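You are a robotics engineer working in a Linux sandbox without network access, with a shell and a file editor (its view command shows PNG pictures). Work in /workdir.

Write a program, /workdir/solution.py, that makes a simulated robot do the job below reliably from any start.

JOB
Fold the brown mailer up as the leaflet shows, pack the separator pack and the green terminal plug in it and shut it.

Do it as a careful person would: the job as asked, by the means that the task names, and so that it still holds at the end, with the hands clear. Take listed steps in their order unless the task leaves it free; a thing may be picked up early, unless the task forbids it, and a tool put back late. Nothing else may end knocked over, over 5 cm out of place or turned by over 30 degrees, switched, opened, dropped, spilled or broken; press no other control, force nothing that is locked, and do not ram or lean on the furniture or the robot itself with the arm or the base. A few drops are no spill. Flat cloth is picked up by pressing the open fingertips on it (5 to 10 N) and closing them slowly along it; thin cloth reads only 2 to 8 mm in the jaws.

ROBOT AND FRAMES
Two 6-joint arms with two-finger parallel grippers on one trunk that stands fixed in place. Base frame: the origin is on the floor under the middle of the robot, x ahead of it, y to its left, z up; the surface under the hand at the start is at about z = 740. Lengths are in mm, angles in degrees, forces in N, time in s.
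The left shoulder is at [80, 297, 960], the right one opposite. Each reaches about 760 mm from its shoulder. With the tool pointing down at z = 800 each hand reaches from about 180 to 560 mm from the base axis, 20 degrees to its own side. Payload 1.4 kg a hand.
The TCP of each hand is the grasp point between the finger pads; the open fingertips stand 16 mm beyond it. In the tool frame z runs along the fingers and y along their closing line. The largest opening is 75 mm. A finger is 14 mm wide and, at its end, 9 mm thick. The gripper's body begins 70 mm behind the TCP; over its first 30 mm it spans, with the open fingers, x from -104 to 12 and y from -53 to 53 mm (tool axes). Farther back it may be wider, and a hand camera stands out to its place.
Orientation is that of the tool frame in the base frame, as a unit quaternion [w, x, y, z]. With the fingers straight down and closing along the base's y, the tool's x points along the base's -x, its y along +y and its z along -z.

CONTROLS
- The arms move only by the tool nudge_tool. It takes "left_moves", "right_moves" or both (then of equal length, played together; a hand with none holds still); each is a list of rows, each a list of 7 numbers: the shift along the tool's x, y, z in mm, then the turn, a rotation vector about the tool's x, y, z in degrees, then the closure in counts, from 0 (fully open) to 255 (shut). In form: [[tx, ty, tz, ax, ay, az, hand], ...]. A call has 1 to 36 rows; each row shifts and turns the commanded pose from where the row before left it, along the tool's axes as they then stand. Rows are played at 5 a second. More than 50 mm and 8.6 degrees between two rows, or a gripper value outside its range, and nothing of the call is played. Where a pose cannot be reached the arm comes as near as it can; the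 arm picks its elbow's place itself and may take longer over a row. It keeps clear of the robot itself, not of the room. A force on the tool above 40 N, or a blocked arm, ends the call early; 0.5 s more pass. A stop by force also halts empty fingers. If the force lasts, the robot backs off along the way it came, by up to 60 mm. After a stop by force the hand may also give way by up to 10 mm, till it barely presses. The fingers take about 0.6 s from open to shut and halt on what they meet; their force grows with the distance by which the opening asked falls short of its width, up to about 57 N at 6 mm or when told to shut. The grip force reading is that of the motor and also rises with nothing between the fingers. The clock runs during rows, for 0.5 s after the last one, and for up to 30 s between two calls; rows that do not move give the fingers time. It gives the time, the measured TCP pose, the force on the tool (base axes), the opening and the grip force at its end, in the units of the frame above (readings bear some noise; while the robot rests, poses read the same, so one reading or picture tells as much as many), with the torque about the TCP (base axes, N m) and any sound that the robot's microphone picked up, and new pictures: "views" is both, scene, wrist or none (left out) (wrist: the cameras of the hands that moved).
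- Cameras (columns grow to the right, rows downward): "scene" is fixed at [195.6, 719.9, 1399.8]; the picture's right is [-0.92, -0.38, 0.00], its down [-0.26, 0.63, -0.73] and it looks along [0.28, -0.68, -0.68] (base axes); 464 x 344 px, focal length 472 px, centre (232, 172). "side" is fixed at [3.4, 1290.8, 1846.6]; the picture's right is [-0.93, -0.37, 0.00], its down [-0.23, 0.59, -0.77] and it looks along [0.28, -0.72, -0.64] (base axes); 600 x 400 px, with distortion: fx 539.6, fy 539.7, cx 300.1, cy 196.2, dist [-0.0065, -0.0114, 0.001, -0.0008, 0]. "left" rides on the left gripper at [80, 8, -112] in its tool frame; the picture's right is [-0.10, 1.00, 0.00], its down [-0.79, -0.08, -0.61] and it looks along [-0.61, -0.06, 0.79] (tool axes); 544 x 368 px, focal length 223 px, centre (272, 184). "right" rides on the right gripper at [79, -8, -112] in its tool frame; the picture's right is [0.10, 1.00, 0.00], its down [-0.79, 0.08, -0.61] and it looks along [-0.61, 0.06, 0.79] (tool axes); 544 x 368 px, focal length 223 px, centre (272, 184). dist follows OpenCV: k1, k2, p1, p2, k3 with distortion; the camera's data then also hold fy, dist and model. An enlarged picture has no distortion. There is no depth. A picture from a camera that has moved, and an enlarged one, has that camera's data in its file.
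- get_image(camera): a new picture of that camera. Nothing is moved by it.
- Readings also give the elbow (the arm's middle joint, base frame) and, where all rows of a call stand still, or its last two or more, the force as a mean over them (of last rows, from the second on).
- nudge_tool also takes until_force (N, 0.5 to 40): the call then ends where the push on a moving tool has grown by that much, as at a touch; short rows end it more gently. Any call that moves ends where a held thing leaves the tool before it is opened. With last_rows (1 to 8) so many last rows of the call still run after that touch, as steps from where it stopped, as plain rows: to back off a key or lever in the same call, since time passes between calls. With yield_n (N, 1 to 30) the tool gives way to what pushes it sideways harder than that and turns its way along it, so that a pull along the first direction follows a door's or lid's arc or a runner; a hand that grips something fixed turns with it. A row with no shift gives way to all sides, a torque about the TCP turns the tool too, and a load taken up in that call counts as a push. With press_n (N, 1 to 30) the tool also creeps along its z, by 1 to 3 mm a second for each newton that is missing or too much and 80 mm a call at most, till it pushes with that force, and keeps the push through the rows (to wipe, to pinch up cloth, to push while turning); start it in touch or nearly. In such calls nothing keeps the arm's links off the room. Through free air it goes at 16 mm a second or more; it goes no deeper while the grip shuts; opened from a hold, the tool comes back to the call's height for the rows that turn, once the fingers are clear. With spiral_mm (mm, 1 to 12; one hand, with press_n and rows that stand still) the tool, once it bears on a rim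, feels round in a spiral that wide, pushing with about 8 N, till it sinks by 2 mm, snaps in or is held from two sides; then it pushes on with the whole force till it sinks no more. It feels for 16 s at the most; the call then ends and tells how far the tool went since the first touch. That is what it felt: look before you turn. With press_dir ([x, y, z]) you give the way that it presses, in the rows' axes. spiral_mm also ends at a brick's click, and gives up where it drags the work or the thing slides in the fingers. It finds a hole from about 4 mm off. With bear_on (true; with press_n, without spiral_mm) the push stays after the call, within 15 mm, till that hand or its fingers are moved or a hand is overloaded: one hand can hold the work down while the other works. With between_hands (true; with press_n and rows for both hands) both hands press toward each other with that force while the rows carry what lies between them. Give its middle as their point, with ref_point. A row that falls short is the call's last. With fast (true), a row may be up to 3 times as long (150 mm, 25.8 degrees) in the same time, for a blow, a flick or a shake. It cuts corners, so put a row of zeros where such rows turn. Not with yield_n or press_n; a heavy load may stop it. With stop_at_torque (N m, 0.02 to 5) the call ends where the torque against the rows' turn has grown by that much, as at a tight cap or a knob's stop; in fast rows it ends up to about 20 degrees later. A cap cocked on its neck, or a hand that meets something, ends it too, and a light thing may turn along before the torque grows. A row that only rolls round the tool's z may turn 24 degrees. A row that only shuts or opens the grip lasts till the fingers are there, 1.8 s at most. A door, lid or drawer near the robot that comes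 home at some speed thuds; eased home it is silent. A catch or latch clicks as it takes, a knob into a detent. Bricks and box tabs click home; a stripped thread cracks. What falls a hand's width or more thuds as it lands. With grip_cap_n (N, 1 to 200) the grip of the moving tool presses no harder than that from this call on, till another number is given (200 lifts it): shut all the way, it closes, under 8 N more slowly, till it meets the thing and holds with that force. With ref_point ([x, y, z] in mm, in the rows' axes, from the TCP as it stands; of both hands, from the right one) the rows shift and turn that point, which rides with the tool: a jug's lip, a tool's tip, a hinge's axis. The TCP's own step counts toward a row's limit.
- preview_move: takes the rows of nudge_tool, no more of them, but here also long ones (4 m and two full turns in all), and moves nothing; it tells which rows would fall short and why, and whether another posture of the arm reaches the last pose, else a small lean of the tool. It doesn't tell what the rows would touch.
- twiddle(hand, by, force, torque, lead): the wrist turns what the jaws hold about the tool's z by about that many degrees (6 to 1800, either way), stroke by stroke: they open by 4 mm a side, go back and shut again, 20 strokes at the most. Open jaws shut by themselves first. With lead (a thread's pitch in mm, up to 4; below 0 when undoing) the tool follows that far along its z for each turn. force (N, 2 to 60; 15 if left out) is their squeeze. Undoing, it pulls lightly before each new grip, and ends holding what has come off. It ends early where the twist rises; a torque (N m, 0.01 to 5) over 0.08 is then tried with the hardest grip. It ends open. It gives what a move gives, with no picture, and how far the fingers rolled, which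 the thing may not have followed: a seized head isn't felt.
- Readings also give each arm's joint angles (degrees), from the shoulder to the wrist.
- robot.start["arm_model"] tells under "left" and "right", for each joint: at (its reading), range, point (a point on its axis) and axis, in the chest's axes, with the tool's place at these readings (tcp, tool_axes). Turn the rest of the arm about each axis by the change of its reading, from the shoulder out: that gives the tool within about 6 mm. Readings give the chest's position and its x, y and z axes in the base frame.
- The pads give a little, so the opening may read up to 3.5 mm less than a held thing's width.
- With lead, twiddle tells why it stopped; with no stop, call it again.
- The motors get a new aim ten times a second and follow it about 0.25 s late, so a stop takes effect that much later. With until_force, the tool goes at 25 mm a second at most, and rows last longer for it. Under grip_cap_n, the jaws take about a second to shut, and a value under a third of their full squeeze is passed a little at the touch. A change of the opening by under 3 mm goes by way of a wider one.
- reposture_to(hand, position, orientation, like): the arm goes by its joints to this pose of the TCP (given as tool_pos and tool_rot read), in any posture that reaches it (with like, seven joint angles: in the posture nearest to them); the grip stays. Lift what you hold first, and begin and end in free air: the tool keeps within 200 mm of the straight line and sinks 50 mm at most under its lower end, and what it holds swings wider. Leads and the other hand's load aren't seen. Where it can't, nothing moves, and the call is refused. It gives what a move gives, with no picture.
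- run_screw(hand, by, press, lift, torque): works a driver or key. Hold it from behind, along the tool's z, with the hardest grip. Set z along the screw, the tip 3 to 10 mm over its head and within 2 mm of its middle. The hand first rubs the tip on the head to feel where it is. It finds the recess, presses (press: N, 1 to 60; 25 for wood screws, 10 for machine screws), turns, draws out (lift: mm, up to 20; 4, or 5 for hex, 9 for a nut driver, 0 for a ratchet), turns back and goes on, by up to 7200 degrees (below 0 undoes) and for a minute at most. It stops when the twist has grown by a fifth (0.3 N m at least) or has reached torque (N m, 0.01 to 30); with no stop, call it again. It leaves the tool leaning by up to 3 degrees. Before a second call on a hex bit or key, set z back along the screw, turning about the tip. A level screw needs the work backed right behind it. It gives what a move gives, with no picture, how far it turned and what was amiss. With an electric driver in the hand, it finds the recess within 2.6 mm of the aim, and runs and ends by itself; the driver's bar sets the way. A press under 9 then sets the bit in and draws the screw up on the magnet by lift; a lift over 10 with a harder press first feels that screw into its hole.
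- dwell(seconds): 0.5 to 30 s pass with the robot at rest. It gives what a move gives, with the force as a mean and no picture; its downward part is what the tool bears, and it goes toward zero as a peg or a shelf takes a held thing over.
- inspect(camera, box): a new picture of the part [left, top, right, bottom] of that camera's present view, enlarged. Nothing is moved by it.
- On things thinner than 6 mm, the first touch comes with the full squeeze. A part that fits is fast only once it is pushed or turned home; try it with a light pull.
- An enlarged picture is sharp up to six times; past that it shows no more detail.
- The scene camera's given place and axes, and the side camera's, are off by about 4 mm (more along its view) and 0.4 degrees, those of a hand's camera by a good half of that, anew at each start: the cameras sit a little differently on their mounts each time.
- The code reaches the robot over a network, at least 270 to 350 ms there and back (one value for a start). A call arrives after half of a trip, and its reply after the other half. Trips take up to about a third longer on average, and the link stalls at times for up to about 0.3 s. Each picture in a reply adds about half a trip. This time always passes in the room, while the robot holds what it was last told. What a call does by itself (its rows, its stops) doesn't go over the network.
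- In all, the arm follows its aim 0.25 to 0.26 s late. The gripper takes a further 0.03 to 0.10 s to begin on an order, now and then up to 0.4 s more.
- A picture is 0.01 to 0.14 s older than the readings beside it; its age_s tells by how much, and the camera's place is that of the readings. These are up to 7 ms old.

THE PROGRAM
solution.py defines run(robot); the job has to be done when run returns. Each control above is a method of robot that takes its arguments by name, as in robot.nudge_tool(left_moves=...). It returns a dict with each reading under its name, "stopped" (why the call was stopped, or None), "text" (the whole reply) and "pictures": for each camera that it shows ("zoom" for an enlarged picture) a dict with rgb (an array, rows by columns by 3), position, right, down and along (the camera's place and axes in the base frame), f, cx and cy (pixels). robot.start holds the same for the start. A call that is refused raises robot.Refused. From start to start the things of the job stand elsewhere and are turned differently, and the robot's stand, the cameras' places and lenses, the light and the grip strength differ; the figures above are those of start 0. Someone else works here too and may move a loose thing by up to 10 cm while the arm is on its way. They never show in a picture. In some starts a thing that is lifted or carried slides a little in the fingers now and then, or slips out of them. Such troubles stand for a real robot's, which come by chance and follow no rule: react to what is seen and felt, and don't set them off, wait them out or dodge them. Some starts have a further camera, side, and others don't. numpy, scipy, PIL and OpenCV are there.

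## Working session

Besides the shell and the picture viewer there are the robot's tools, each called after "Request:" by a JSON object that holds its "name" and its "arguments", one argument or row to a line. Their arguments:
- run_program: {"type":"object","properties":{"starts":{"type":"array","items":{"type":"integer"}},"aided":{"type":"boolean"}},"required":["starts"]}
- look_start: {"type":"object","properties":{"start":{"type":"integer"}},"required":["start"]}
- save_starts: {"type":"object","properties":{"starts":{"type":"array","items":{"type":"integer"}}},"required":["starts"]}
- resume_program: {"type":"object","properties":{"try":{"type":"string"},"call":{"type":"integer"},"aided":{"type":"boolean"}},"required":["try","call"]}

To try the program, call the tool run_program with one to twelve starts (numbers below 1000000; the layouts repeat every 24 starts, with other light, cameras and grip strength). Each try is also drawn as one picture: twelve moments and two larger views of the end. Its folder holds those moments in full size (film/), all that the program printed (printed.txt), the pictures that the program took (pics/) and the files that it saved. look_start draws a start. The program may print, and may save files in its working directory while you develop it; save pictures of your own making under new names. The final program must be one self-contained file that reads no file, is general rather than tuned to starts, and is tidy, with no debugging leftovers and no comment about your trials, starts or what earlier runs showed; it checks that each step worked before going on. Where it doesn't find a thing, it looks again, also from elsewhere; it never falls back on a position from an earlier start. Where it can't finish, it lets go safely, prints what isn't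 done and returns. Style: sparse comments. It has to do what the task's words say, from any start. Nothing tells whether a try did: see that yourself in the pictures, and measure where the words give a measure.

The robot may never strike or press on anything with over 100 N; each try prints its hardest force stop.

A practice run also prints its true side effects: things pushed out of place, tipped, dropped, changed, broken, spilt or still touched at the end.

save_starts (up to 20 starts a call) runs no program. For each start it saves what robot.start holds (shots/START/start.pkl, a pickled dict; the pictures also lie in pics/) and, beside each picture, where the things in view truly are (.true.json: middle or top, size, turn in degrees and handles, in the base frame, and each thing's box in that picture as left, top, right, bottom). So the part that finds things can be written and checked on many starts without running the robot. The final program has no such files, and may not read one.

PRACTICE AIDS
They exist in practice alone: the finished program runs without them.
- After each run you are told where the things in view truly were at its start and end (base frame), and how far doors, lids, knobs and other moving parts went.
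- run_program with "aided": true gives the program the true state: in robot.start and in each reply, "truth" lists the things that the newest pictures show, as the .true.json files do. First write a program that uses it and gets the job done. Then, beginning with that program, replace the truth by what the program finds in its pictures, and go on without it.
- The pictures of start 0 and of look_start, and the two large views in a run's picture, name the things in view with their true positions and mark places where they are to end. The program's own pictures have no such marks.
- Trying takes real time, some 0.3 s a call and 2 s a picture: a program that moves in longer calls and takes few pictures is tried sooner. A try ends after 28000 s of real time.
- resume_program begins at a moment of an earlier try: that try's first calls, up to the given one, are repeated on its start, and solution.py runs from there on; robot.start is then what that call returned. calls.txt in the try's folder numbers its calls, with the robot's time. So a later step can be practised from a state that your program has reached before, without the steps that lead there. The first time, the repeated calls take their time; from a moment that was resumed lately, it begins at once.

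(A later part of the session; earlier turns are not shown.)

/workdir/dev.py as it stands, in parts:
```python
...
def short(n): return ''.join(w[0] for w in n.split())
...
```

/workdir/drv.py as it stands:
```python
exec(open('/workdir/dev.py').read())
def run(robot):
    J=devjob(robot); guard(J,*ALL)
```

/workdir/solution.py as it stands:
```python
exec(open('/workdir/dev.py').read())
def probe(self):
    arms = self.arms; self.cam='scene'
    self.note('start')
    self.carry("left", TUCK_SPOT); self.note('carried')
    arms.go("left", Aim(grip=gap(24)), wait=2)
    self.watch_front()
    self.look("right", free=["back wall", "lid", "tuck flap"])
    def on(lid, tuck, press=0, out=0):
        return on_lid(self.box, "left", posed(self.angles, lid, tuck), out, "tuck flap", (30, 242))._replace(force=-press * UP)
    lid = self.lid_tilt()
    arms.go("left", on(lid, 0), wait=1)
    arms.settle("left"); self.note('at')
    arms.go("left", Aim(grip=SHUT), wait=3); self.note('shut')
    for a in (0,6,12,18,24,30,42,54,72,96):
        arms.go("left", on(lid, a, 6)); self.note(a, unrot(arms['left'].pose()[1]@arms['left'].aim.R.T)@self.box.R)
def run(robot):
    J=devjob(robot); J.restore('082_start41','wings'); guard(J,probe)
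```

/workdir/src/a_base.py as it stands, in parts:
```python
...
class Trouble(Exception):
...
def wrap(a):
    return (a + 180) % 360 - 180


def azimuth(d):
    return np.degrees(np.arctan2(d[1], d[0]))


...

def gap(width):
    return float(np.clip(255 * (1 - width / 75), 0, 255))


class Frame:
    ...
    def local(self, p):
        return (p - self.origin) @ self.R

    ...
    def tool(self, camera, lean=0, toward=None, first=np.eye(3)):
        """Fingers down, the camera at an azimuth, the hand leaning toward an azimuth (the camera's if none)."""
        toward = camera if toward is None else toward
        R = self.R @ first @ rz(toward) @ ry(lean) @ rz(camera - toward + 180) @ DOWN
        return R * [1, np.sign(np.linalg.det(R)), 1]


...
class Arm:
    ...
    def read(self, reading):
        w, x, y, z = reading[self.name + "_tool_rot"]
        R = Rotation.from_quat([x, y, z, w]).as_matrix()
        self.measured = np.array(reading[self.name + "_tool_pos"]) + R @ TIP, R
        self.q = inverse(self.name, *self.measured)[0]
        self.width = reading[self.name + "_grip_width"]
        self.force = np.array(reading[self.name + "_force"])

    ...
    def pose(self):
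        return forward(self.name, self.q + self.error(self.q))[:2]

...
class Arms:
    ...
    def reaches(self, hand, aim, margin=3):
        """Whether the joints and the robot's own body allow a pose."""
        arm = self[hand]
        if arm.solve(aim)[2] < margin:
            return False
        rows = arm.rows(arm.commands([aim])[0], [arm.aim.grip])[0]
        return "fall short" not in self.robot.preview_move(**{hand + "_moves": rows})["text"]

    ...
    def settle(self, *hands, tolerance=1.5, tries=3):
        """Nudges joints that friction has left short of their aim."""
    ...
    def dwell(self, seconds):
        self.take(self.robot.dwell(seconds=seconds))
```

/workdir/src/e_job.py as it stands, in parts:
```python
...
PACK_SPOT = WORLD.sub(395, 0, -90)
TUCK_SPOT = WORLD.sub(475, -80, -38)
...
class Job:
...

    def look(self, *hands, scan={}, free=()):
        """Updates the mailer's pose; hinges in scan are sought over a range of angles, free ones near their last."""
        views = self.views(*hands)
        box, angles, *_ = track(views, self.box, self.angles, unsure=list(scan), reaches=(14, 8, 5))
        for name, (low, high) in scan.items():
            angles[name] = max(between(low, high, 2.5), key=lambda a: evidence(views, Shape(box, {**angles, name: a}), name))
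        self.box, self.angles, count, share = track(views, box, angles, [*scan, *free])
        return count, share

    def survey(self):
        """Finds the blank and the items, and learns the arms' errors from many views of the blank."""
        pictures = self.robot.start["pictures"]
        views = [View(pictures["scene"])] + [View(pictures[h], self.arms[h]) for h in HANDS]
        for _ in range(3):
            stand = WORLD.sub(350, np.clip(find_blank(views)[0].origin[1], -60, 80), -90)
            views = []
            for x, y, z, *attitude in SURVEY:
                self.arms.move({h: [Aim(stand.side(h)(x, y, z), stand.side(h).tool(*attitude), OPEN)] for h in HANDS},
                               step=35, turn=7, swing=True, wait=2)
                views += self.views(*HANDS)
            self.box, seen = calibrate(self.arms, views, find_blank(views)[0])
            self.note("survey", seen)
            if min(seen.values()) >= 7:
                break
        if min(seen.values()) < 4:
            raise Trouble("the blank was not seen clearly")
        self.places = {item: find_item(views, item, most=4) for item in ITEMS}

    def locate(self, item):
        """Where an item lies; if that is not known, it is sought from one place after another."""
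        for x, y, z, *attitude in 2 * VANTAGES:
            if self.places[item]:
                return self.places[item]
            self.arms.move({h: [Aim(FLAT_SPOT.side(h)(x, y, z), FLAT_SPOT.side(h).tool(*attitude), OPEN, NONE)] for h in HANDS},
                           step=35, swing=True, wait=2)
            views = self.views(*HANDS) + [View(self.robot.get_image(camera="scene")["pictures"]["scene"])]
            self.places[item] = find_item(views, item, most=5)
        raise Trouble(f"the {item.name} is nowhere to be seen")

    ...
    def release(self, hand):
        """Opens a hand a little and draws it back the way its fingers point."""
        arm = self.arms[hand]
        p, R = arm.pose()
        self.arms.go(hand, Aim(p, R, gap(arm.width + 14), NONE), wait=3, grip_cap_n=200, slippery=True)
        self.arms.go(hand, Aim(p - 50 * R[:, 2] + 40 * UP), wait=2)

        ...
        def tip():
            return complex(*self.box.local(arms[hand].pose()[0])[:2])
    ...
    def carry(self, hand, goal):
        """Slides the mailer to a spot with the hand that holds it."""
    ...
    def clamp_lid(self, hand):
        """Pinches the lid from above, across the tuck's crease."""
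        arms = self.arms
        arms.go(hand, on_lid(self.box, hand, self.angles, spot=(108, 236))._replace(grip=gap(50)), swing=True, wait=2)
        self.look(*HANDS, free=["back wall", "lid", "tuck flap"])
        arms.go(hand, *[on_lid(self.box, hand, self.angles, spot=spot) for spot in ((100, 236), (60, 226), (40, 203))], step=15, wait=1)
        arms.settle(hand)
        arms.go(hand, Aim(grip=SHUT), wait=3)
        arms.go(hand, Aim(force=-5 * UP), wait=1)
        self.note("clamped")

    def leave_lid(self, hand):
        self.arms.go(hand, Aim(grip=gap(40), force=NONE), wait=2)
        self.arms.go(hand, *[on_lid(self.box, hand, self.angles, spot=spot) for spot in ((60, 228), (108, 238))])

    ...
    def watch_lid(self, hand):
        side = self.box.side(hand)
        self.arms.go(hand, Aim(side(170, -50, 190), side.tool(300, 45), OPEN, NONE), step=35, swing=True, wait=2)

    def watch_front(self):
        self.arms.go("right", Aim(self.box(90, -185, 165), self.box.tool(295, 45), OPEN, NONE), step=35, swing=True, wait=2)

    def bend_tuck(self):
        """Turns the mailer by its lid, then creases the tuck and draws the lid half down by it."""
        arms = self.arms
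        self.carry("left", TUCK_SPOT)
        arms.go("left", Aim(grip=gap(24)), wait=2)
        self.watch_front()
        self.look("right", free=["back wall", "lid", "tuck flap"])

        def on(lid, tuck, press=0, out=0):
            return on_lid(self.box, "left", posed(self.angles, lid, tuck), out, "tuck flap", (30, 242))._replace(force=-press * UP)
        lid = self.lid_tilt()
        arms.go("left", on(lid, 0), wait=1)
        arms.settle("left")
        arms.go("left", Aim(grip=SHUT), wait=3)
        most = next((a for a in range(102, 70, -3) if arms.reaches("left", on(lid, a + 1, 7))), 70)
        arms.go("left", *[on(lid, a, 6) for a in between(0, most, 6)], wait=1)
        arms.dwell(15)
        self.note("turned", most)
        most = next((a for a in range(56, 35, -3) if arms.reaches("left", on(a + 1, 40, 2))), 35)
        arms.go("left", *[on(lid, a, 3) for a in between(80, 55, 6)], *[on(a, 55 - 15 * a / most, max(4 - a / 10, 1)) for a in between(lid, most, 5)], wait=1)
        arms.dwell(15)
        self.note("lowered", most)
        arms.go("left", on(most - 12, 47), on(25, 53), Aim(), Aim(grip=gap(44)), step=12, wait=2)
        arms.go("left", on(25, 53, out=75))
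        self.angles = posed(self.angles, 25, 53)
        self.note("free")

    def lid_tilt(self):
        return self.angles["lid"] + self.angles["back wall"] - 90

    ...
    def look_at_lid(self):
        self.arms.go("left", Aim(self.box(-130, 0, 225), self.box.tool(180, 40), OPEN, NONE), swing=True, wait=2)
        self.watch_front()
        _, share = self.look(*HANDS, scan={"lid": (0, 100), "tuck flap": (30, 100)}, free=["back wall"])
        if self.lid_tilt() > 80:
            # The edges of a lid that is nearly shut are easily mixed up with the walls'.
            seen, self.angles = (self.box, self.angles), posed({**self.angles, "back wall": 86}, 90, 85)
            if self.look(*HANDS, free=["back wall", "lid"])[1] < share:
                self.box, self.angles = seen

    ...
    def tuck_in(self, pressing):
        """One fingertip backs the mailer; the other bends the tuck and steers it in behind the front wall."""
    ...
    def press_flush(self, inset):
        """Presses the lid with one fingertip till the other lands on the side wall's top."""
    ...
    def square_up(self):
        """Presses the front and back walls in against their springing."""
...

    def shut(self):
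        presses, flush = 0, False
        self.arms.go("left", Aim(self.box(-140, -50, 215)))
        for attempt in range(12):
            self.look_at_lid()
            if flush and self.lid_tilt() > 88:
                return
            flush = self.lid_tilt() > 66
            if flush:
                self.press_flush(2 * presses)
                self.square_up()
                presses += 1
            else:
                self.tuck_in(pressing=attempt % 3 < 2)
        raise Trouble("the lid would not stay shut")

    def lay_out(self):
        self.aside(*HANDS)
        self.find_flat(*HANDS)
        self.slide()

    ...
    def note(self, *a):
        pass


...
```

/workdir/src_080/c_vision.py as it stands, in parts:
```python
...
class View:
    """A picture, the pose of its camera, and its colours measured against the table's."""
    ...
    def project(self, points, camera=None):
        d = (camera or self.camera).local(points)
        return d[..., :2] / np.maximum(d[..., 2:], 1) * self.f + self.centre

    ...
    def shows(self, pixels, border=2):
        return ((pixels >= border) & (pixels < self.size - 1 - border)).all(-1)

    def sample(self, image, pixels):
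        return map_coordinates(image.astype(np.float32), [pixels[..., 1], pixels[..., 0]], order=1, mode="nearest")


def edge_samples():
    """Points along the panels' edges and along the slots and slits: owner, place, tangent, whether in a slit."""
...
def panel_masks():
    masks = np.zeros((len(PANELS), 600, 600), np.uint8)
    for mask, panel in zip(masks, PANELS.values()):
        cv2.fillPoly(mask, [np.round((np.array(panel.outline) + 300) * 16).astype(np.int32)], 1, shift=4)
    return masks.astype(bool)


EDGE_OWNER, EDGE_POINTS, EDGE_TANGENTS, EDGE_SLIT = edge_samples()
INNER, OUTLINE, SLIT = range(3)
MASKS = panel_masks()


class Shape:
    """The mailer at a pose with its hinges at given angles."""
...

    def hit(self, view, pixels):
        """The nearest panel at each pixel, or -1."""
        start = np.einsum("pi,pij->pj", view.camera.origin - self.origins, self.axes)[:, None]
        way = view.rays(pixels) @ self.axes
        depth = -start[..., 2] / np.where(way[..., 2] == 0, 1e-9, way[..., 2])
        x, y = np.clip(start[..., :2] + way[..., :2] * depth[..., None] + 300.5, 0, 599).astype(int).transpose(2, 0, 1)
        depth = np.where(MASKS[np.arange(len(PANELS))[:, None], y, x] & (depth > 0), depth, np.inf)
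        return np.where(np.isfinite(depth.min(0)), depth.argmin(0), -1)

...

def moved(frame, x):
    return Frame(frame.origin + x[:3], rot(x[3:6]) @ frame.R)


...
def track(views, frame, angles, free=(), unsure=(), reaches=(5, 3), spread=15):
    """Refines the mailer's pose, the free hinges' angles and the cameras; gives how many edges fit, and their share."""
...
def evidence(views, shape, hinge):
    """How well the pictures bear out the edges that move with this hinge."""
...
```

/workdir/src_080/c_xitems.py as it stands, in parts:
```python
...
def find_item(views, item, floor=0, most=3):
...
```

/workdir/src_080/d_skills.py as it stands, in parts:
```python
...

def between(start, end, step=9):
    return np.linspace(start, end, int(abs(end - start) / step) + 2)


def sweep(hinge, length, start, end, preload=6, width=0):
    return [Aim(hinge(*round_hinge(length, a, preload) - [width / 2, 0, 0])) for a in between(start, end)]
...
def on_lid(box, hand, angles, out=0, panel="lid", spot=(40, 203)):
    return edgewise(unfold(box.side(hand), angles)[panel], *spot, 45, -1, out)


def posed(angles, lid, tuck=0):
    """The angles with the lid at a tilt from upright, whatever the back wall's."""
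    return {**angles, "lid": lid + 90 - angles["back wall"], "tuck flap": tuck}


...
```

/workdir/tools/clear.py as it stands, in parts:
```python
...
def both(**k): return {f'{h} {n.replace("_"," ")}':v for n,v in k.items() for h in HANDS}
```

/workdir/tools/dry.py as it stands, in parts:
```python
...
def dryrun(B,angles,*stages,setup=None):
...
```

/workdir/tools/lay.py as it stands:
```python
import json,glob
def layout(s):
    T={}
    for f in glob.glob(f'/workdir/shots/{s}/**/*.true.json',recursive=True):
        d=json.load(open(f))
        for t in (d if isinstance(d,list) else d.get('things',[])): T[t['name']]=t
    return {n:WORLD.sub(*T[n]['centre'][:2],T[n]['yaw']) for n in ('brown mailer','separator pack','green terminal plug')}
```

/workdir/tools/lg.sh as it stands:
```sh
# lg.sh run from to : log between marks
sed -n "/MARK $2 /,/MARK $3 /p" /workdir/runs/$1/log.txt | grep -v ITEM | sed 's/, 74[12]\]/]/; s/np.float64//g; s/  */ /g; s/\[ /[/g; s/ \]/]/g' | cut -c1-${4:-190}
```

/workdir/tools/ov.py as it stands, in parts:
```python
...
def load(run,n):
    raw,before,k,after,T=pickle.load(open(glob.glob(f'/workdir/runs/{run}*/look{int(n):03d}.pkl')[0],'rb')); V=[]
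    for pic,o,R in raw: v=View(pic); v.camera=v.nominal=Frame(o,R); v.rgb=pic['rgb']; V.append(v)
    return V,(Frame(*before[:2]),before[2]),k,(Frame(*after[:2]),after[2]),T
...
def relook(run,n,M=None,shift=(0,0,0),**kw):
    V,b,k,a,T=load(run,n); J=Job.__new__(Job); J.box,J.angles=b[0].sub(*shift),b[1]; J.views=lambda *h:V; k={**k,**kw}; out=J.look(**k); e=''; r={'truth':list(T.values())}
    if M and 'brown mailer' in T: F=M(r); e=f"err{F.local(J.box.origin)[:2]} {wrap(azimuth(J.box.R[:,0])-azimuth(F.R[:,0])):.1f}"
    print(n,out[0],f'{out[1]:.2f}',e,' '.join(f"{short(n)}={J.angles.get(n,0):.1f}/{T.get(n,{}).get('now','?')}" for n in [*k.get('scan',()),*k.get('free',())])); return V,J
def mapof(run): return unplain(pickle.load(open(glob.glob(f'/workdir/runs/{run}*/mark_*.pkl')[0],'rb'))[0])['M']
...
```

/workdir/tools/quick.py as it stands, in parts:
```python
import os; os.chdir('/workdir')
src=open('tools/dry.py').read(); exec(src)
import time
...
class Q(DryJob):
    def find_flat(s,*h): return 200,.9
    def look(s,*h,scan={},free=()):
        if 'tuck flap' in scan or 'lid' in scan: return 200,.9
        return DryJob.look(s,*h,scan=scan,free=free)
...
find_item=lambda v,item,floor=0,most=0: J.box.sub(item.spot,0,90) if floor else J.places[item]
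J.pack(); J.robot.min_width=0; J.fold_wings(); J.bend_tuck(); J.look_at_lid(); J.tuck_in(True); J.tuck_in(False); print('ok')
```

```bash
cd /workdir; rm -rf src_082; cp -r src src_082
python3 - <<'E'
import re
p='src/c_vision.py'; s=open(p).read()
s=s.replace('''EDGE_OWNER, EDGE_POINTS, EDGE_TANGENTS, EDGE_SLIT = edge_samples()
INNER, OUTLINE, SLIT = range(3)
MASKS = panel_masks()
''','''def face_samples():
    owner, y, x = np.nonzero([cv2.erode(mask.astype(np.uint8), np.ones((7, 7)))[5::10, 5::10] for mask in MASKS])
    return owner, np.c_[10 * x - 295, 10 * y - 295, 0 * x]


MASKS = panel_masks()
EDGE_OWNER, EDGE_POINTS, EDGE_TANGENTS, EDGE_SLIT = edge_samples()
FACE_OWNER, FACE_POINTS = face_samples()
INNER, OUTLINE, SLIT = range(3)
''')
s=s.replace('''    def hit(self, view, pixels):''','''    def faces(self):
        return self.origins[FACE_OWNER] + np.einsum("nij,nj->ni", self.axes[FACE_OWNER], FACE_POINTS)

    def hit(self, view, pixels):''')
s=s.replace('''def moved(frame, x):''','''def cover(views, points):
    """At how many of these points the pictures show card, and at how many bare table."""
    counts = 0
    for view in views:
        pixels = view.project(points)
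        counts += np.array([(view.sample(mask, pixels) * view.shows(pixels)).sum(-1) for mask in (view.card, view.bare)])
    return counts


def seek(views, frame, angles):
    """The pose, not far from the last one, at which the part-folded mailer best covers the card in sight."""
    points = frame.local(Shape(frame, angles).faces()[::4])
    for reach in (160, 25):
        shifts = np.linspace(-reach, reach, 17)
        poses = [frame.sub(*pose) for pose in product(shifts, shifts, shifts[::2] / 3)]
        card, bare = cover(views, np.array([pose.origin + points @ pose.R.T for pose in poses]))
        frame = poses[np.argmax(card - bare)]
    return frame


def moved(frame, x):''')
open(p,'w').write(s)

p='src/e_job.py'; s=open(p).read()
old=s[s.index('    def look(self, *hands'):s.index('    def survey(self)')]
new='''    def overview(self):
        return self.views(*HANDS) + [View(self.robot.get_image(camera="scene")["pictures"]["scene"])]

    def look(self, *hands, scan={}, free=()):
        """Updates the mailer's pose; hinges in scan are sought over a range of angles, free ones near their last."""
        for lost in (False, True):
            start = seek(self.overview(), self.box, self.angles) if lost else self.box
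            views = self.views(*hands)
            box, angles, *_ = track(views, start, self.angles, unsure=list(scan), reaches=(14, 8, 5))
            for name, (low, high) in scan.items():
                angles[name] = max(between(low, high, 2.5), key=lambda a: evidence(views, Shape(box, {**angles, name: a}), name))
            box, angles, count, share = track(views, box, angles, [*scan, *free])
            card, bare = cover(views, Shape(box, angles).faces())
            if count > 35 and card > 2 * bare:
                self.box, self.angles = box, angles
                return count, share
            self.note("LOST", count, card, bare)
        raise Trouble("the mailer does not look as it should")

'''
s=s.replace(old,new)
s=s.replace('''            views = self.views(*HANDS) + [View(self.robot.get_image(camera="scene")["pictures"]["scene"])]
            self.places[item] = find_item(views, item, most=5)
''','''            self.places[item] = find_item(self.overview(), item, most=5)
''')
old=s[s.index('    def bend_tuck(self)'):s.index('    def lid_tilt(self)')]
new='''    def clamp_corner(self):
        """The right hand clamps its wall near the front, so that the mailer can neither slide nor tip."""
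        arms, R = self.arms, self.box.tool(270, 50)
        p = self.box(83.3, -15, 42)
        arms.go("right", Aim(p - 110 * R[:, 2], R, gap(36)), Aim(p - 45 * R[:, 2]), wait=1)
        arms.go("right", Aim(p), step=12, wait=1)
        arms.settle("right", tries=2)
        arms.go("right", Aim(grip=SHUT), wait=3)
        arms.go("right", Aim(force=-8 * UP), wait=1)
        self.note("corner", self.box.local(arms["right"].pose()[0]))

    def turn_tuck(self):
        """Creases the tuck by turning it in the fingers, then draws the lid half down by it."""
        arms = self.arms

        def on(lid, tuck, press=0, out=0):
            return on_lid(self.box, "left", posed(self.angles, lid, tuck), out, "tuck flap", (30, 242))._replace(force=-press * UP)
        seen, lid = (self.lid_tilt(), self.angles["tuck flap"]), -4
        arms.go("left", on(*seen, out=70)._replace(grip=gap(44)), on(*seen, out=25), wait=1)
        arms.go("left", on(*seen), on(lid, 0)._replace(grip=gap(30)), step=12, wait=1)
        self.clamp_corner()
        arms.settle("left")
        arms.go("left", Aim(grip=SHUT), wait=3)
        most = next((a for a in range(102, 70, -3) if arms.reaches("left", on(lid, a + 1, 4))), 70)
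        arms.go("left", *[on(lid, a, 3) for a in between(0, most, 6)], wait=1)
        arms.dwell(15)
        self.note("turned", most)
        arms.go("left", *[on(lid, a, 3) for a in between(most, 55, 6)], wait=1)
        self.release("right")
        self.watch_front()
        self.note("unclamped")
        most = next((a for a in range(56, 35, -3) if arms.reaches("left", on(a + 1, 40, 2))), 35)
        arms.go("left", *[on(a, 55 - 15 * a / most, np.clip(4 - a / 10, 1, 3)) for a in between(lid, most, 5)], wait=1)
        arms.dwell(15)
        self.note("lowered", most)
        arms.go("left", on(most - 12, 47), on(25, 53), Aim(), Aim(grip=gap(44)), step=12, wait=2)
        arms.go("left", on(25, 53, out=75))
        self.angles = posed(self.angles, 25, 53)
        self.note("free")
        arms.go("left", Aim(self.box(-140, -50, 215)))

    def bend_tuck(self):
        self.carry("left", TUCK_SPOT)
        self.leave_lid("left")
        self.watch_front()
        self.look(*HANDS, free=["back wall", "lid", "tuck flap"])
        for _ in range(3):
            self.turn_tuck()
            self.look_at_lid()
            if self.angles["tuck flap"] > 33:
                return
        raise Trouble("the tuck did not stay folded")

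'''
s=s.replace(old,new)
s=s.replace('''scan={"lid": (0, 100), "tuck flap": (30, 100)}''','''scan={"lid": (0, 100), "tuck flap": (0, 100)}''')
old=s[s.index('    def shut(self)'):s.index('    def lay_out(self)')]
new='''    def shut(self):
        presses = 0
        for attempt in range(12):
            tucked = self.lid_tilt() > 66
            if tucked:
                self.press_flush(2 * presses)
                self.square_up()
                presses += 1
            else:
                self.tuck_in(pressing=attempt % 3 < 2)
            self.look_at_lid()
            if tucked and self.lid_tilt() > 88:
                return
        raise Trouble("the lid would not stay shut")

'''
s=s.replace(old,new)
open(p,'w').write(s)
E
cat > /tmp/g2.py <<'E'
import sys; sys.argv=sys.argv[:1]
exec(open('/workdir/tools/ov.py').read())
import re,time
def re2(run,n,shift=(0,0,0),**kw):
    V,b,k,a,T=load(run,n); J=Job.__new__(Job); J.box,J.angles=b[0].sub(*shift),b[1]; J.views=lambda *h:V; J.overview=lambda:V; k={**k,**kw}; t=time.time()
    try: out=J.look(**k)
    except Trouble as e: print(run,n,'TROUBLE'); return
    F=mapof(run)({'truth':list(T.values())})
    print(run,n,out[0],f'{out[1]:.2f}',F.local(J.box.origin)[:2],f'{wrap(azimuth(J.box.R[:,0])-azimuth(F.R[:,0])):.1f}',' '.join(f"{short(n)}={J.angles.get(n,0):.0f}/{a[1].get(n,0):.0f}/{T.get(n,{}).get('now','?')}" for n in [*k.get('scan',()),*k.get('free',())]),f'{time.time()-t:.1f}s')
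sc={"lid": (0, 100), "tuck flap": (0, 100)}
re2('082_start41',34,scan=sc)
rng=np.random.default_rng(0)
for n in range(14,36,2): re2('082_start27',n,(*rng.uniform(-80,80,2),rng.uniform(-20,20)))
for d in sorted(glob.glob('runs/082_start*')):
    run=d[5:]; log=open(d+'/log.txt').read()
    if '41' in run: continue
    for m in re.finditer(r'^L(\d+) lr .*\| l=\S+ tf=\S+ bw=',log,re.M): re2(run,m[1],scan=sc)
E
python3 /tmp/g2.py
```

```text
082_start41 34 639 0.79 [-7.1  4.6] 1.9 l=23/101/25.1 tf=4/86/0.4 bw=86/87/85.4 6.6s
082_start27 14 210 1.00 [-1.1  0.7] -0.1 rbe=96/96/95.4 2.6s
082_start27 16 262 0.98 [-0.   2.2] -0.4 rbe=96/96/95.4 bw=0/0/0.0 1.0s
082_start27 18 77 0.57 [ 1.2 26.8] 4.0 bw=27/30/30.9 fw=102/91/90.9 0.4s
082_start27 20 264 0.83 [ 3.7 -1.9] 0.3 bw=29/29/30.9 fw=90/90/87.5 1.5s
082_start27 22 412 0.82 [ 0.5 -0.9] -0.8 bw=84/84/86.4 l=2/2/-1.6 rbe=91/91/89.7 fw=87/87/87.3 rfe=88/88/88.8 1.2s
082_start27 24 64 0.47 [-32.9  48.1] 16.5 lfe=126/93/93.5 fw=91/89/87.2 0.9s
082_start27 26 683 0.90 [-0.1 -2.2] -0.1 bw=87/87/? l=-1/-1/? 0.4s
082_start27 28 105 0.71 [-48.9   6. ] 0.4 bw=90/86/? l=-5/0/-1.2 0.2s
082_start27 30 399 0.81 [2.3 4.9] -1.2 bw=86/86/87.3 l=1/1/-1.2 0.2s
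082_start27 32 67 0.56 [102.3  11.9] 22.3 llw=17/93/94.6 l=5/-1/2.3 0.6s
082_start27 34 367 0.79 [ 2.7 -3.8] -0.9 rlw=96/96/98.7 l=-1/-1/-1.5 0.7s
082_start27 36 608 0.72 [-0.1  1.5] 0.7 l=29/29/27.7 tf=55/55/52.2 bw=85/85/? 2.0s
082_start27 44 485 0.82 [3.7 0.9] 0.6 l=92/92/90.7 tf=94/95/87.7 bw=86/86/? 1.8s
082_start27 46 503 0.85 [0.6 2.1] 0.2 l=89/89/91.7 tf=73/74/87.8 bw=90/90/? 1.9s
082_start28 38 680 0.69 [-1.8  0.9] 0.3 l=32/32/29.3 tf=52/52/50.4 bw=82/82/? 1.8s
082_start28 46 544 0.83 [-2.8  0.8] 1.5 l=90/90/88.6 tf=96/96/88.0 bw=82/82/? 2.1s
082_start28 48 419 0.91 [0.3 4.3] 1.4 l=91/91/93.5 tf=74/74/85.8 bw=90/90/? 1.6s
082_start29 37 686 0.78 [-2.4 -1.2] -0.8 l=29/29/27.3 tf=56/56/53.2 bw=84/84/? 2.3s
082_start29 45 509 0.80 [-2.2 -1.3] 0.3 l=89/89/88.0 tf=73/73/89.8 bw=85/85/? 1.9s
082_start29 47 409 0.79 [-1.9 -1.7] 0.1 l=92/92/92.8 tf=77/77/86.6 bw=89/89/? 1.6s
082_start30 36 594 0.70 [-2.2 -0.5] -1.1 l=29/29/27.5 tf=55/55/52.7 bw=84/84/? 2.0s
082_start30 44 556 0.82 [-1.6 -0.4] -0.5 l=90/90/88.9 tf=74/60/88.2 bw=84/84/? 1.6s
082_start30 46 395 0.90 [0.5 1.1] -0.6 l=93/93/91.1 tf=75/75/88.5 bw=88/88/? 1.7s
082_start32 38 642 0.74 [ 0.4 -0.9] -0.2 l=29/29/26.2 tf=56/56/52.8 bw=83/83/? 1.9s
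082_start32 46 519 0.81 [-1.3 -0.7] 0.3 l=90/90/89.2 tf=72/72/88.7 bw=85/85/? 1.7s
082_start32 48 412 0.77 [0.7 0.6] 0.2 l=91/91/91.3 tf=73/73/88.3 bw=89/89/? 1.9s
082_start34 37 689 0.75 [-5.6  0.9] -0.3 l=31/31/28.9 tf=54/54/51.6 bw=83/83/? 1.6s
082_start34 45 493 0.80 [-3.9 -0.4] 0.5 l=92/92/90.7 tf=71/71/87.3 bw=85/85/? 1.5s
082_start34 47 452 0.86 [-5.6  0.2] 0.5 l=89/89/92.7 tf=71/71/86.8 bw=91/91/? 1.6s
082_start36 35 622 0.70 [-0.5 -0.8] 0.0 l=29/29/26.1 tf=57/57/53.9 bw=83/83/? 1.8s
082_start36 43 579 0.82 [-2.  1.] 1.2 l=87/87/86.4 tf=76/76/89.4 bw=83/83/? 1.9s
082_start36 45 400 0.91 [0.  2.1] 0.7 l=93/93/91.0 tf=74/74/88.6 bw=88/88/? 2.1s
082_start39 37 611 0.74 [-5.1  3.7] 1.3 l=30/30/30.8 tf=56/56/53.6 bw=86/86/? 1.7s
082_start39 45 475 0.80 [0.1 0.3] 1.5 l=94/94/93.1 tf=66/66/85.0 bw=84/84/? 1.8s
082_start39 47 481 0.90 [-3.9  0.8] 1.4 l=90/90/92.8 tf=72/73/86.6 bw=89/89/? 1.8s
082_start42 36 659 0.76 [-4.2  2.5] 0.6 l=31/31/28.9 tf=57/57/55.0 bw=83/83/? 1.6s
082_start42 44 517 0.81 [-3.8  0.5] 1.3 l=90/90/89.5 tf=71/71/88.2 bw=85/85/? 1.8s
082_start42 46 462 0.83 [-3.5  3.1] 1.2 l=90/90/94.0 tf=69/69/85.3 bw=89/89/? 1.9s
082_start44 37 682 0.73 [-5.5 -0.7] 0.4 l=28/28/28.1 tf=53/54/50.6 bw=85/85/? 1.8s
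082_start44 45 492 0.80 [-3.3 -3.3] -0.2 l=94/94/92.9 tf=69/65/85.2 bw=83/83/? 2.0s
082_start44 47 406 0.85 [-2.3  0.9] 0.0 l=90/90/93.0 tf=71/72/86.4 bw=91/91/? 2.2s
082_start46 38 638 0.70 [ 0.3 -0.5] -0.5 l=33/33/29.7 tf=55/55/52.7 bw=82/82/? 2.6s
082_start46 46 530 0.81 [-0.2  0.8] 1.1 l=89/89/88.7 tf=94/94/88.2 bw=84/84/? 2.4s
082_start46 48 439 0.82 [-2.1  0.5] 0.4 l=88/88/91.7 tf=71/68/87.9 bw=90/90/? 2.0s
```

```bash
cd /workdir; python3 - <<'E'
p='src/c_vision.py'; s=open(p).read()
s+='''

Fit = namedtuple("Fit", "count share bare box angles")


def fit_mailer(views, box, angles, scan, free):
    """Fits the mailer to the pictures; bare is the share of it in whose place they show the table."""
    box, angles, *_ = track(views, box, angles, unsure=list(scan), reaches=(14, 8, 5))
    for name, (low, high) in scan.items():
        angles[name] = max(between(low, high, 2.5), key=lambda a: evidence(views, Shape(box, {**angles, name: a}), name))
    box, angles, count, share = track(views, box, angles, [*scan, *free])
    card, bare = cover(views, Shape(box, angles).faces())
    return Fit(count, share, (bare + 1) / (card + bare + 1), box, angles)
'''
open(p,'w').write(s)
p='src/d_skills.py'; s=open(p).read()
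b='''def between(start, end, step=9):
    return np.linspace(start, end, int(abs(end - start) / step) + 2)


'''
s=s.replace(b,''); open(p,'w').write(s)
p='src/a_base.py'; s=open(p).read(); s=s.replace('def gap(width):',b+'def gap(width):'); open(p,'w').write(s)
p='src/e_job.py'; s=open(p).read()
old=s[s.index('        for lost in (False, True)'):s.index('    def survey(self)')]
new='''        views = self.views(*hands)
        fit = fit_mailer(views, self.box, self.angles, scan, free)
        if fit.bare > 0.13 or fit.share < 0.53 or fit.count < 70:
            again = fit_mailer(views, seek(self.overview(), self.box, self.angles), self.angles, scan, free)
            self.note("DOUBT", fit[:3], again[:3])
            fit = max(fit, again, key=lambda f: f.count * (1 - f.bare))
        if fit.bare > 0.33 or fit.count < 35:
            raise Trouble("the mailer does not look as it should")
        self.box, self.angles = fit.box, fit.angles
        return fit.count, fit.share

'''
s=s.replace(old,new); open(p,'w').write(s)
E
python3 - <<'E'
s=open('/tmp/g2.py').read(); s=s[:s.index("for d in sorted")].replace('range(14,36,2)','range(14,44)'); exec(s)
E
sed -i 's/J.bend_tuck(); J.look_at_lid();/J.bend_tuck();/' tools/quick.py; time python3 tools/quick.py | tail -5
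```

```text
082_start41 34 639 0.79 [-7.1  4.6] 1.9 l=23/101/25.1 tf=4/86/0.4 bw=86/87/85.4 5.1s
082_start27 14 210 1.00 [-1.1  0.7] -0.1 rbe=96/96/95.4 1.7s
082_start27 15 239 0.99 [ 1.5 -0.9] -0.6 lbe=97/97/95.0 1.6s
082_start27 16 262 0.98 [-0.   2.2] -0.4 rbe=96/96/95.4 bw=0/0/0.0 0.2s
082_start27 17 326 0.81 [ 0.1 -1.4] 0.8 bw=43/43/43.0 fw=90/90/89.4 0.8s
082_start27 18 68 0.40 [ 1.9 41.8] -18.4 bw=48/30/30.9 fw=99/91/90.9 1.1s
082_start27 19 312 0.86 [ 3.  -1.3] -0.3 rfe=89/89/89.0 fw=91/91/90.8 0.6s
082_start27 20 143 0.57 [-10.3  -1. ] 0.2 bw=40/29/30.9 fw=90/90/87.5 0.4s
082_start27 21 214 0.89 [1.3 1.4] -0.3 lbe=97/97/94.7 bw=30/30/30.9 1.0s
082_start27 22 411 0.82 [ 0.5 -0.9] -0.8 bw=84/84/86.4 l=2/2/-1.6 rbe=91/91/89.7 fw=87/87/87.3 rfe=89/88/88.8 0.2s
082_start27 23 101 0.55 [32.2 78. ] 38.1 bw=80/87/87.8 l=12/-0/-1.5 lbe=92/91/89.8 fw=85/89/87.2 1.0s
082_start27 24 394 0.87 [ 0.6 -1. ] -0.1 lfe=93/93/93.5 fw=89/89/87.2 0.8s
082_start27 25 305 0.80 [ 0.9 -0.4] 0.0 bw=86/86/87.4 l=-0/-0/-1.4 0.2s
082_start27 26 684 0.90 [-0.  -2.2] -0.1 bw=87/87/? l=-1/-1/? 1.6s
082_start27 27 105 0.85 [ 0.6 -0.3] -0.2 bw=86/89/87.3 l=1/-5/? 0.2s
082_start27 28 395 0.81 [-0.7  6.2] 0.5 bw=86/86/? l=0/0/-1.2 0.2s
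082_start27 29 TROUBLE
082_start27 30 59 0.60 [ 60.7 126.7] 77.4 bw=87/86/87.3 l=3/1/-1.2 0.9s
082_start27 31 529 0.83 [1.4 0.8] -0.0 bw=86/87/87.3 l=0/0/-1.2 tf=-0/-0/-0.0 1.3s
082_start27 32 274 0.63 [1.1 4.6] 0.2 llw=93/93/94.6 l=-1/-1/2.3 0.7s
082_start27 33 584 0.80 [-0.4 -0.8] -0.6 bw=85/86/? l=0/-1/-1.5 tf=1/0/0.6 0.5s
082_start27 34 94 0.57 [-67.2 120.9] -33.2 rlw=113/96/98.7 l=1/-1/-1.5 2.2s
082_start27 35 264 0.67 [-4.2 -1.4] 0.9 bw=78/78/86.6 l=11/10/-1.4 tf=2/2/0.3 0.2s
082_start27 36 606 0.71 [0.  1.5] 0.7 l=29/29/27.7 tf=55/55/52.2 bw=85/85/? 3.8s
082_start27 37 471 0.73 [-1.4 -3. ] 0.6 bw=81/83/86.5 l=33/32/27.7 tf=55/55/? 0.3s
082_start27 38 243 0.72 [ 1.6 -1.9] 1.5 l=54/54/50.0 tf=62/62/58.9 1.2s
082_start27 39 233 0.71 [-1.8 -0.4] 1.6 l=52/52/47.7 tf=91/91/85.6 0.4s
082_start27 40 198 0.67 [-2.4 -0.6] 0.4 l=54/54/49.7 tf=101/100/105.1 1.2s
082_start27 41 97 0.69 [-1.9  1.6] 4.2 l=73/64/71.8 tf=110/97/110.4 0.4s
082_start27 42 165 0.85 [-1.7  0.9] 0.1 l=93/88/85.0 tf=84/87/93.0 0.4s
082_start27 43 115 0.91 [-1.6 -0.5] 0.0 l=88/88/85.1 1.0s
r (138+60j) (99-103j) -171
r (138-60j) (54-67j) 18
r (215+0j) (206-12j) -7
16 0.8623735904693604
ok
real	0m11.003s
user	0m10.864s
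sys	0m0.344s
```

```bash
cd /workdir; python3 - <<'E'
p='src/e_job.py'; s=open(p).read()
s=s.replace('def look(self, *hands, scan={}, free=()):','def look(self, *hands, scan={}, free=(), least=35):')
s=s.replace('or fit.count < 70:','or fit.count < 2 * least:').replace('or fit.count < 35:','or fit.count < least:')
s=s.replace('''"tuck flap": (0, 100)}, free=["back wall"])''','''"tuck flap": (0, 100)}, free=["back wall"], least=160)''')
open(p,'w').write(s)
for p in ('tools/dry.py','tools/quick.py'):
    s=open(p).read().replace('scan={},free=()):','scan={},free=(),least=0):'); open(p,'w').write(s)
E
cat > /tmp/d1.py <<'E'
exec(open('/workdir/tools/dry.py').read())
ang={**both(outer_wall=90,wall_top=90,inner_wall=90,front_ear=90,back_ear=90,lid_wing=96),'front wall':87,'back wall':86,'lid':0,'tuck flap':0}
def setup(J):
    J.watch_lid('right'); J.watch_lid('left'); J.clamp_lid('left')
dryrun(PACK_SPOT,ang,Job.bend_tuck,Job.turn_tuck,Job.look_at_lid,setup=setup)
E
time python3 /tmp/d1.py | cut -c1-200
```

```text
DRY ['bend_tuck:561', 'turn_tuck:546']  {'lBAR': 172}
DRY ['bend_tuck:561', 'turn_tuck:549']  {'lBAR': 179}
DRY ['dryrun:72', 'turn_tuck:546']  {'lBAR': 172}
DRY ['dryrun:72', 'turn_tuck:549']  {'lBAR': 179}
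DRY ['dryrun:72', 'turn_tuck:533']  {'l:f1--tf': 1}
DRY ['turn_tuck:534', 'clamp_corner:519']  {'r:f2+-tf': 1, 'r:f1+-fw': 1, 'r:body-tf': 0}
DRY ['clamp_corner:520', 'settle:373']  {'r:f2+-tf': 0}
DRY ['clamp_corner:520', 'settle:373']  {'r:f1+-fw': 1, 'r:body-tf': 0}
DRY ['turn_tuck:534', 'clamp_corner:521']  {'r:f1+-fw': 1, 'r:body-tf': 0, 'r:f1+-rwt': 0, 'r:f1+-rlw': 0}
DRY ['turn_tuck:534', 'clamp_corner:522']  {'r:f1--fw': 3, 'r:body-tf': 0, 'r:f1--rfe': 0, 'r:f1+-rwt': 0, 'r:f1+-rlw': 1}
DRY ['turn_tuck:535', 'settle:373']  {'r:body-tf': 0, 'r:f1--rfe': 0, 'r:f1+-rlw': 1}
DRY ['dryrun:72', 'turn_tuck:538']  {'r:body-tf': 0, 'r:f1--rfe': 0, 'r:f1+-rlw': 1, 'l:f1--l': 0, 'l:f2--tf': 0, 'l:f1--llw': 0, 'l:f1+-tf': 0}
DRY ['dryrun:72', 'turn_tuck:541']  {'l:f1--l': 0, 'l:f1+-tf': 0, 'l:f1--llw': 0, 'r:body-tf': 0, 'r:f1--rfe': 0, 'r:f1+-rlw': 1, 'l:f1--tf': 0}
DRY ['turn_tuck:542', 'release:178']  {'r:f1+-fw': 2, 'r:body-tf': 0, 'r:f1+-rlw': 0}
DRY ['turn_tuck:542', 'release:179']  {'r:f2+-tf': 0}
DRY ['dryrun:72', 'turn_tuck:546']  {'l:f1--tf': 0}
real	0m53.586s
user	0m53.620s
sys	0m0.161s
```

```bash
cd /workdir; cp drv.py solution.py
```

```text
(no output)
```

Request:
{"name": "run_program", "arguments": {
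  "starts": [41,35,37,48,49,50,55,57,62,64,67,71],
  "aided": true
}}

```text
start 41: the program ran to its end; ended at 1259 s after 846 calls; force stops 0; side effects: none; picture: runs/084_start41/film.png
truly, at the start (base frame, mm): brown mailer middle [427.0, 86.0, 741.0], turned -104.0 degrees; separator pack middle [342.0, 308.0, 749.0], turned -118.0 degrees; brown mailer inside top [431.0, 85.0, 742.0], turned -104.0 degrees; green terminal plug middle [618.0, -188.0, 749.0], turned -70.0 degrees; brown mailer left front ear middle [374.0, 209.0, 741.0], turned to -0.0 degrees (shut 90.0, open 0.0); brown mailer front wall middle [346.0, 106.0, 741.0], turned to 0.0 degrees (shut 90.0, open 0.0); brown mailer left outer wall middle [455.0, 198.0, 741.0], turned to -0.0 degrees (shut 90.0, open 0.0); brown mailer left wall top middle [463.0, 229.0, 741.0], turned to 0.0 degrees (shut 90.0, open 0.0); brown mailer left inner wall middle [471.0, 260.0, 741.0], turned to 0.0 degrees (shut 90.0, open 0.0); brown mailer left back ear middle [532.0, 169.0, 741.0], turned to 0.0 degrees (shut 90.0, open 0.0); brown mailer right front ear middle [321.0, 2.0, 741.0], turned to -0.0 degrees (shut 90.0, open 0.0); brown mailer back wall middle [508.0, 65.0, 741.0], turned to -0.0 degrees (shut 90.0, open 0.0); brown mailer right outer wall middle [398.0, -27.0, 741.0], turned to -0.0 degrees (shut 90.0, open 0.0); brown mailer right wall top middle [390.0, -58.0, 741.0], turned to 0.0 degrees (shut 90.0, open 0.0); brown mailer right back ear middle [480.0, -38.0, 741.0], turned to 0.0 degrees (shut 90.0, open 0.0); brown mailer left lid wing middle [613.0, 142.0, 741.0], turned to 0.0 degrees (shut 90.0, open 0.0)
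truly, at the end (base frame, mm): brown mailer middle [493.0, -74.0, 741.0], turned -34.0 degrees; separator pack middle [471.0, -60.0, 751.0], turned -125.0 degrees; brown mailer inside top [495.0, -71.0, 742.0], turned -34.0 degrees; green terminal plug middle [511.0, -95.0, 751.0], turned 58.0 degrees; brown mailer left wall top middle [423.0, -27.0, 801.0], turned to 85.4 degrees (shut 90.0, open 0.0); brown mailer left lid wing middle [431.0, -31.0, 777.0], turned to 94.7 degrees (shut 90.0, open 0.0); brown mailer left outer wall middle [421.0, -26.0, 771.0], turned to 89.6 degrees (shut 90.0, open 0.0); brown mailer left inner wall middle [425.0, -29.0, 772.0], turned to 93.9 degrees (shut 90.0, open 0.0); brown mailer left back ear middle [440.0, -2.0, 770.0], turned to 89.5 degrees (shut 90.0, open 0.0); brown mailer left front ear middle [407.0, -52.0, 769.0], turned to 89.5 degrees (shut 90.0, open 0.0); brown mailer front wall middle [463.0, -118.0, 771.0], turned to 91.3 degrees (shut 90.0, open 0.0); brown mailer tuck flap middle [464.0, -116.0, 770.0], turned to 86.6 degrees (shut 90.0, open 0.0); brown mailer right front ear middle [546.0, -145.0, 769.0], turned to 89.5 degrees (shut 90.0, open 0.0); brown mailer right wall top middle [562.0, -121.0, 801.0], turned to 85.2 degrees (shut 90.0, open 0.0); brown mailer lid middle [494.0, -73.0, 799.0], turned to 92.8 degrees (shut 90.0, open 0.0); brown mailer right lid wing middle [555.0, -114.0, 777.0], turned to 98.0 degrees (shut 90.0, open 0.0)
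truly, parts that move: brown mailer left front ear turns from 90 (shut) to 0 (open) degrees: -0 at the start, -10.7 to 166.4 on the way, 89.5 at the end; brown mailer front wall turns from 90 (shut) to 0 (open) degrees: 0 at the start, -0.1 to 146.2 on the way, 91.3 at the end; brown mailer left outer wall turns from 90 (shut) to 0 (open) degrees: -0 at the start, -0.6 to 90.4 on the way, 89.6 at the end; brown mailer left wall top turns from 90 (shut) to 0 (open) degrees: 0 at the start, -1.2 to 87.8 on the way, 85.4 at the end; brown mailer left inner wall turns from 90 (shut) to 0 (open) degrees: 0 at the start, -0.3 to 130.1 on the way, 93.9 at the end; brown mailer left back ear turns from 90 (shut) to 0 (open) degrees: 0 at the start, 0 to 172 on the way, 89.5 at the end; brown mailer right front ear turns from 90 (shut) to 0 (open) degrees: -0 at the start, -10.7 to 157.9 on the way, 89.5 at the end; brown mailer back wall turns from 90 (shut) to 0 (open) degrees: -0 at the start, -0.6 to 90.5 on the way, 89.3 at the end
END

start 35: the program ran to its end; ended at 622 s after 417 calls; force stops 0; side effects: spares box front is still touched; picture: runs/084_start35/film.png
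truly, at the start (base frame, mm): brown mailer middle [427.0, -28.0, 741.0], turned -70.0 degrees; separator pack middle [687.0, 191.0, 749.0], turned 114.0 degrees; brown mailer inside top [430.0, -27.0, 742.0], turned -70.0 degrees; green terminal plug middle [574.0, -177.0, 749.0], turned 101.0 degrees; brown mailer left inner wall middle [365.0, 141.0, 741.0], turned to 0.0 degrees (shut 90.0, open 0.0); brown mailer right front ear middle [386.0, -157.0, 741.0], turned to -0.0 degrees (shut 90.0, open 0.0); brown mailer right inner wall middle [488.0, -198.0, 741.0], turned to 0.0 degrees (shut 90.0, open 0.0); brown mailer left wall top middle [376.0, 111.0, 741.0], turned to 0.0 degrees (shut 90.0, open 0.0)
truly, at the end (base frame, mm): brown mailer middle [342.0, 50.0, 741.0], turned -44.0 degrees; separator pack middle [354.0, 410.0, 749.0], turned -176.0 degrees; brown mailer inside top [345.0, 53.0, 742.0], turned -44.0 degrees; green terminal plug middle [398.0, -378.0, 749.0], turned 91.0 degrees; brown mailer front wall middle [306.0, 12.0, 771.0], turned to 90.6 degrees (shut 90.0, open 0.0); brown mailer left front ear middle [228.0, 85.0, 769.0], turned to -1.2 degrees (shut 90.0, open 0.0); brown mailer right front ear middle [383.0, -29.0, 769.0], turned to 89.1 degrees (shut 90.0, open 0.0); brown mailer right outer wall middle [426.0, -30.0, 741.0], turned to 0.2 degrees (shut 90.0, open 0.0); brown mailer left outer wall middle [258.0, 130.0, 741.0], turned to 0.2 degrees (shut 90.0, open 0.0); brown mailer right wall top middle [450.0, -52.0, 741.0], turned to 0.2 degrees (shut 90.0, open 0.0); brown mailer right inner wall middle [471.0, -73.0, 752.0], turned to 21.7 degrees (shut 90.0, open 0.0); brown mailer right back ear middle [448.0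, 40.0, 776.0], turned to 89.8 degrees (shut 90.0, open 0.0); brown mailer left wall top middle [235.0, 152.0, 741.0], turned to 0.6 degrees (shut 90.0, open 0.0); brown mailer left back ear middle [328.0, 154.0, 776.0], turned to 94.4 degrees (shut 90.0, open 0.0); brown mailer back wall middle [397.0, 107.0, 757.0], turned to 32.2 degrees (shut 90.0, open 0.0); brown mailer left inner wall middle [213.0, 173.0, 750.0], turned to 16.6 degrees (shut 90.0, open 0.0)
truly, parts that move: brown mailer left inner wall turns from 90 (shut) to 0 (open) degrees: 0 at the start, -0.3 to 41.8 on the way, 16.6 at the end; brown mailer right front ear turns from 90 (shut) to 0 (open) degrees: -0 at the start, -11.1 to 157.7 on the way, 89.1 at the end; brown mailer right inner wall turns from 90 (shut) to 0 (open) degrees: 0 at the start, 0 to 50.3 on the way, 21.7 at the end; brown mailer left wall top turns from 90 (shut) to 0 (open) degrees: 0 at the start, 0 to 8.7 on the way, 0.6 at the end; brown mailer left outer wall turns from 90 (shut) to 0 (open) degrees: -0 at the start, -0.1 to 3.2 on the way, 0.2 at the end; brown mailer left front ear turns from 90 (shut) to 0 (open) degrees: -0 at the start, -11.1 to 0.1 on the way, -1.2 at the end; brown mailer left back ear turns from 90 (shut) to 0 (open) degrees: 0 at the start, 0 to 171.6 on the way, 94.4 at the end; brown mailer right wall top turns from 90 (shut) to 0 (open) degrees: 0 at the start, 0 to 10.2 on the way, 0.2 at the end
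TROUBLE stopped in row 13 (left hand): the arm was blocked (

start 37: the program ran to its end; ended at 1164 s after 810 calls; force stops 0; side effects: none; picture: runs/084_start37/film.png
truly, at the start (base frame, mm): brown mailer middle [311.0, 144.0, 741.0], turned -92.0 degrees; separator pack middle [467.0, 443.0, 749.0], turned -107.0 degrees; brown mailer inside top [315.0, 144.0, 742.0], turned -92.0 degrees; green terminal plug middle [278.0, -158.0, 749.0], turned 115.0 degrees; brown mailer right wall top middle [306.0, -4.0, 741.0], turned to 0.0 degrees (shut 90.0, open 0.0); brown mailer right outer wall middle [307.0, 28.0, 741.0], turned to -0.0 degrees (shut 90.0, open 0.0); brown mailer right inner wall middle [305.0, -36.0, 741.0], turned to 0.0 degrees (shut 90.0, open 0.0); brown mailer right front ear middle [225.0, 40.0, 741.0], turned to -0.0 degrees (shut 90.0, open 0.0); brown mailer right back ear middle [389.0, 35.0, 741.0], turned to 0.0 degrees (shut 90.0, open 0.0); brown mailer front wall middle [228.0, 147.0, 741.0], turned to 0.0 degrees (shut 90.0, open 0.0); brown mailer back wall middle [394.0, 142.0, 741.0], turned to -0.0 degrees (shut 90.0, open 0.0); brown mailer right lid wing middle [474.0, 39.0, 741.0], turned to 0.0 degrees (shut 90.0, open 0.0); brown mailer lid middle [477.0, 139.0, 741.0], turned to -0.0 degrees (shut 90.0, open 0.0); brown mailer left front ear middle [233.0, 254.0, 741.0], turned to -0.0 degrees (shut 90.0, open 0.0); brown mailer left outer wall middle [315.0, 260.0, 741.0], turned to -0.0 degrees (shut 90.0, open 0.0); brown mailer left back ear middle [396.0, 248.0, 741.0], turned to 0.0 degrees (shut 90.0, open 0.0)
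truly, at the end (base frame, mm): brown mailer middle [502.0, -93.0, 741.0], turned -36.0 degrees; separator pack middle [481.0, -81.0, 751.0], turned -129.0 degrees; brown mailer inside top [504.0, -90.0, 742.0], turned -36.0 degrees; green terminal plug middle [521.0, -113.0, 751.0], turned 55.0 degrees; brown mailer left wall top middle [434.0, -45.0, 801.0], turned to 85.7 degrees (shut 90.0, open 0.0); brown mailer left lid wing middle [445.0, -45.0, 777.0], turned to 97.5 degrees (shut 90.0, open 0.0); brown mailer left outer wall middle [432.0, -43.0, 771.0], turned to 89.6 degrees (shut 90.0, open 0.0); brown mailer left inner wall middle [436.0, -46.0, 772.0], turned to 93.6 degrees (shut 90.0, open 0.0); brown mailer left back ear middle [453.0, -18.0, 771.0], turned to 89.6 degrees (shut 90.0, open 0.0); brown mailer left front ear middle [417.0, -69.0, 769.0], turned to 89.5 degrees (shut 90.0, open 0.0); brown mailer front wall middle [471.0, -136.0, 771.0], turned to 91.3 degrees (shut 90.0, open 0.0); brown mailer tuck flap middle [474.0, -133.0, 770.0], turned to 82.1 degrees (shut 90.0, open 0.0); brown mailer right front ear middle [553.0, -166.0, 769.0], turned to 89.5 degrees (shut 90.0, open 0.0); brown mailer lid middle [506.0, -88.0, 799.0], turned to 97.0 degrees (shut 90.0, open 0.0); brown mailer right wall top middle [570.0, -142.0, 801.0], turned to 84.3 degrees (shut 90.0, open 0.0); brown mailer right inner wall middle [568.0, -140.0, 772.0], turned to 94.9 degrees (shut 90.0, open 0.0)
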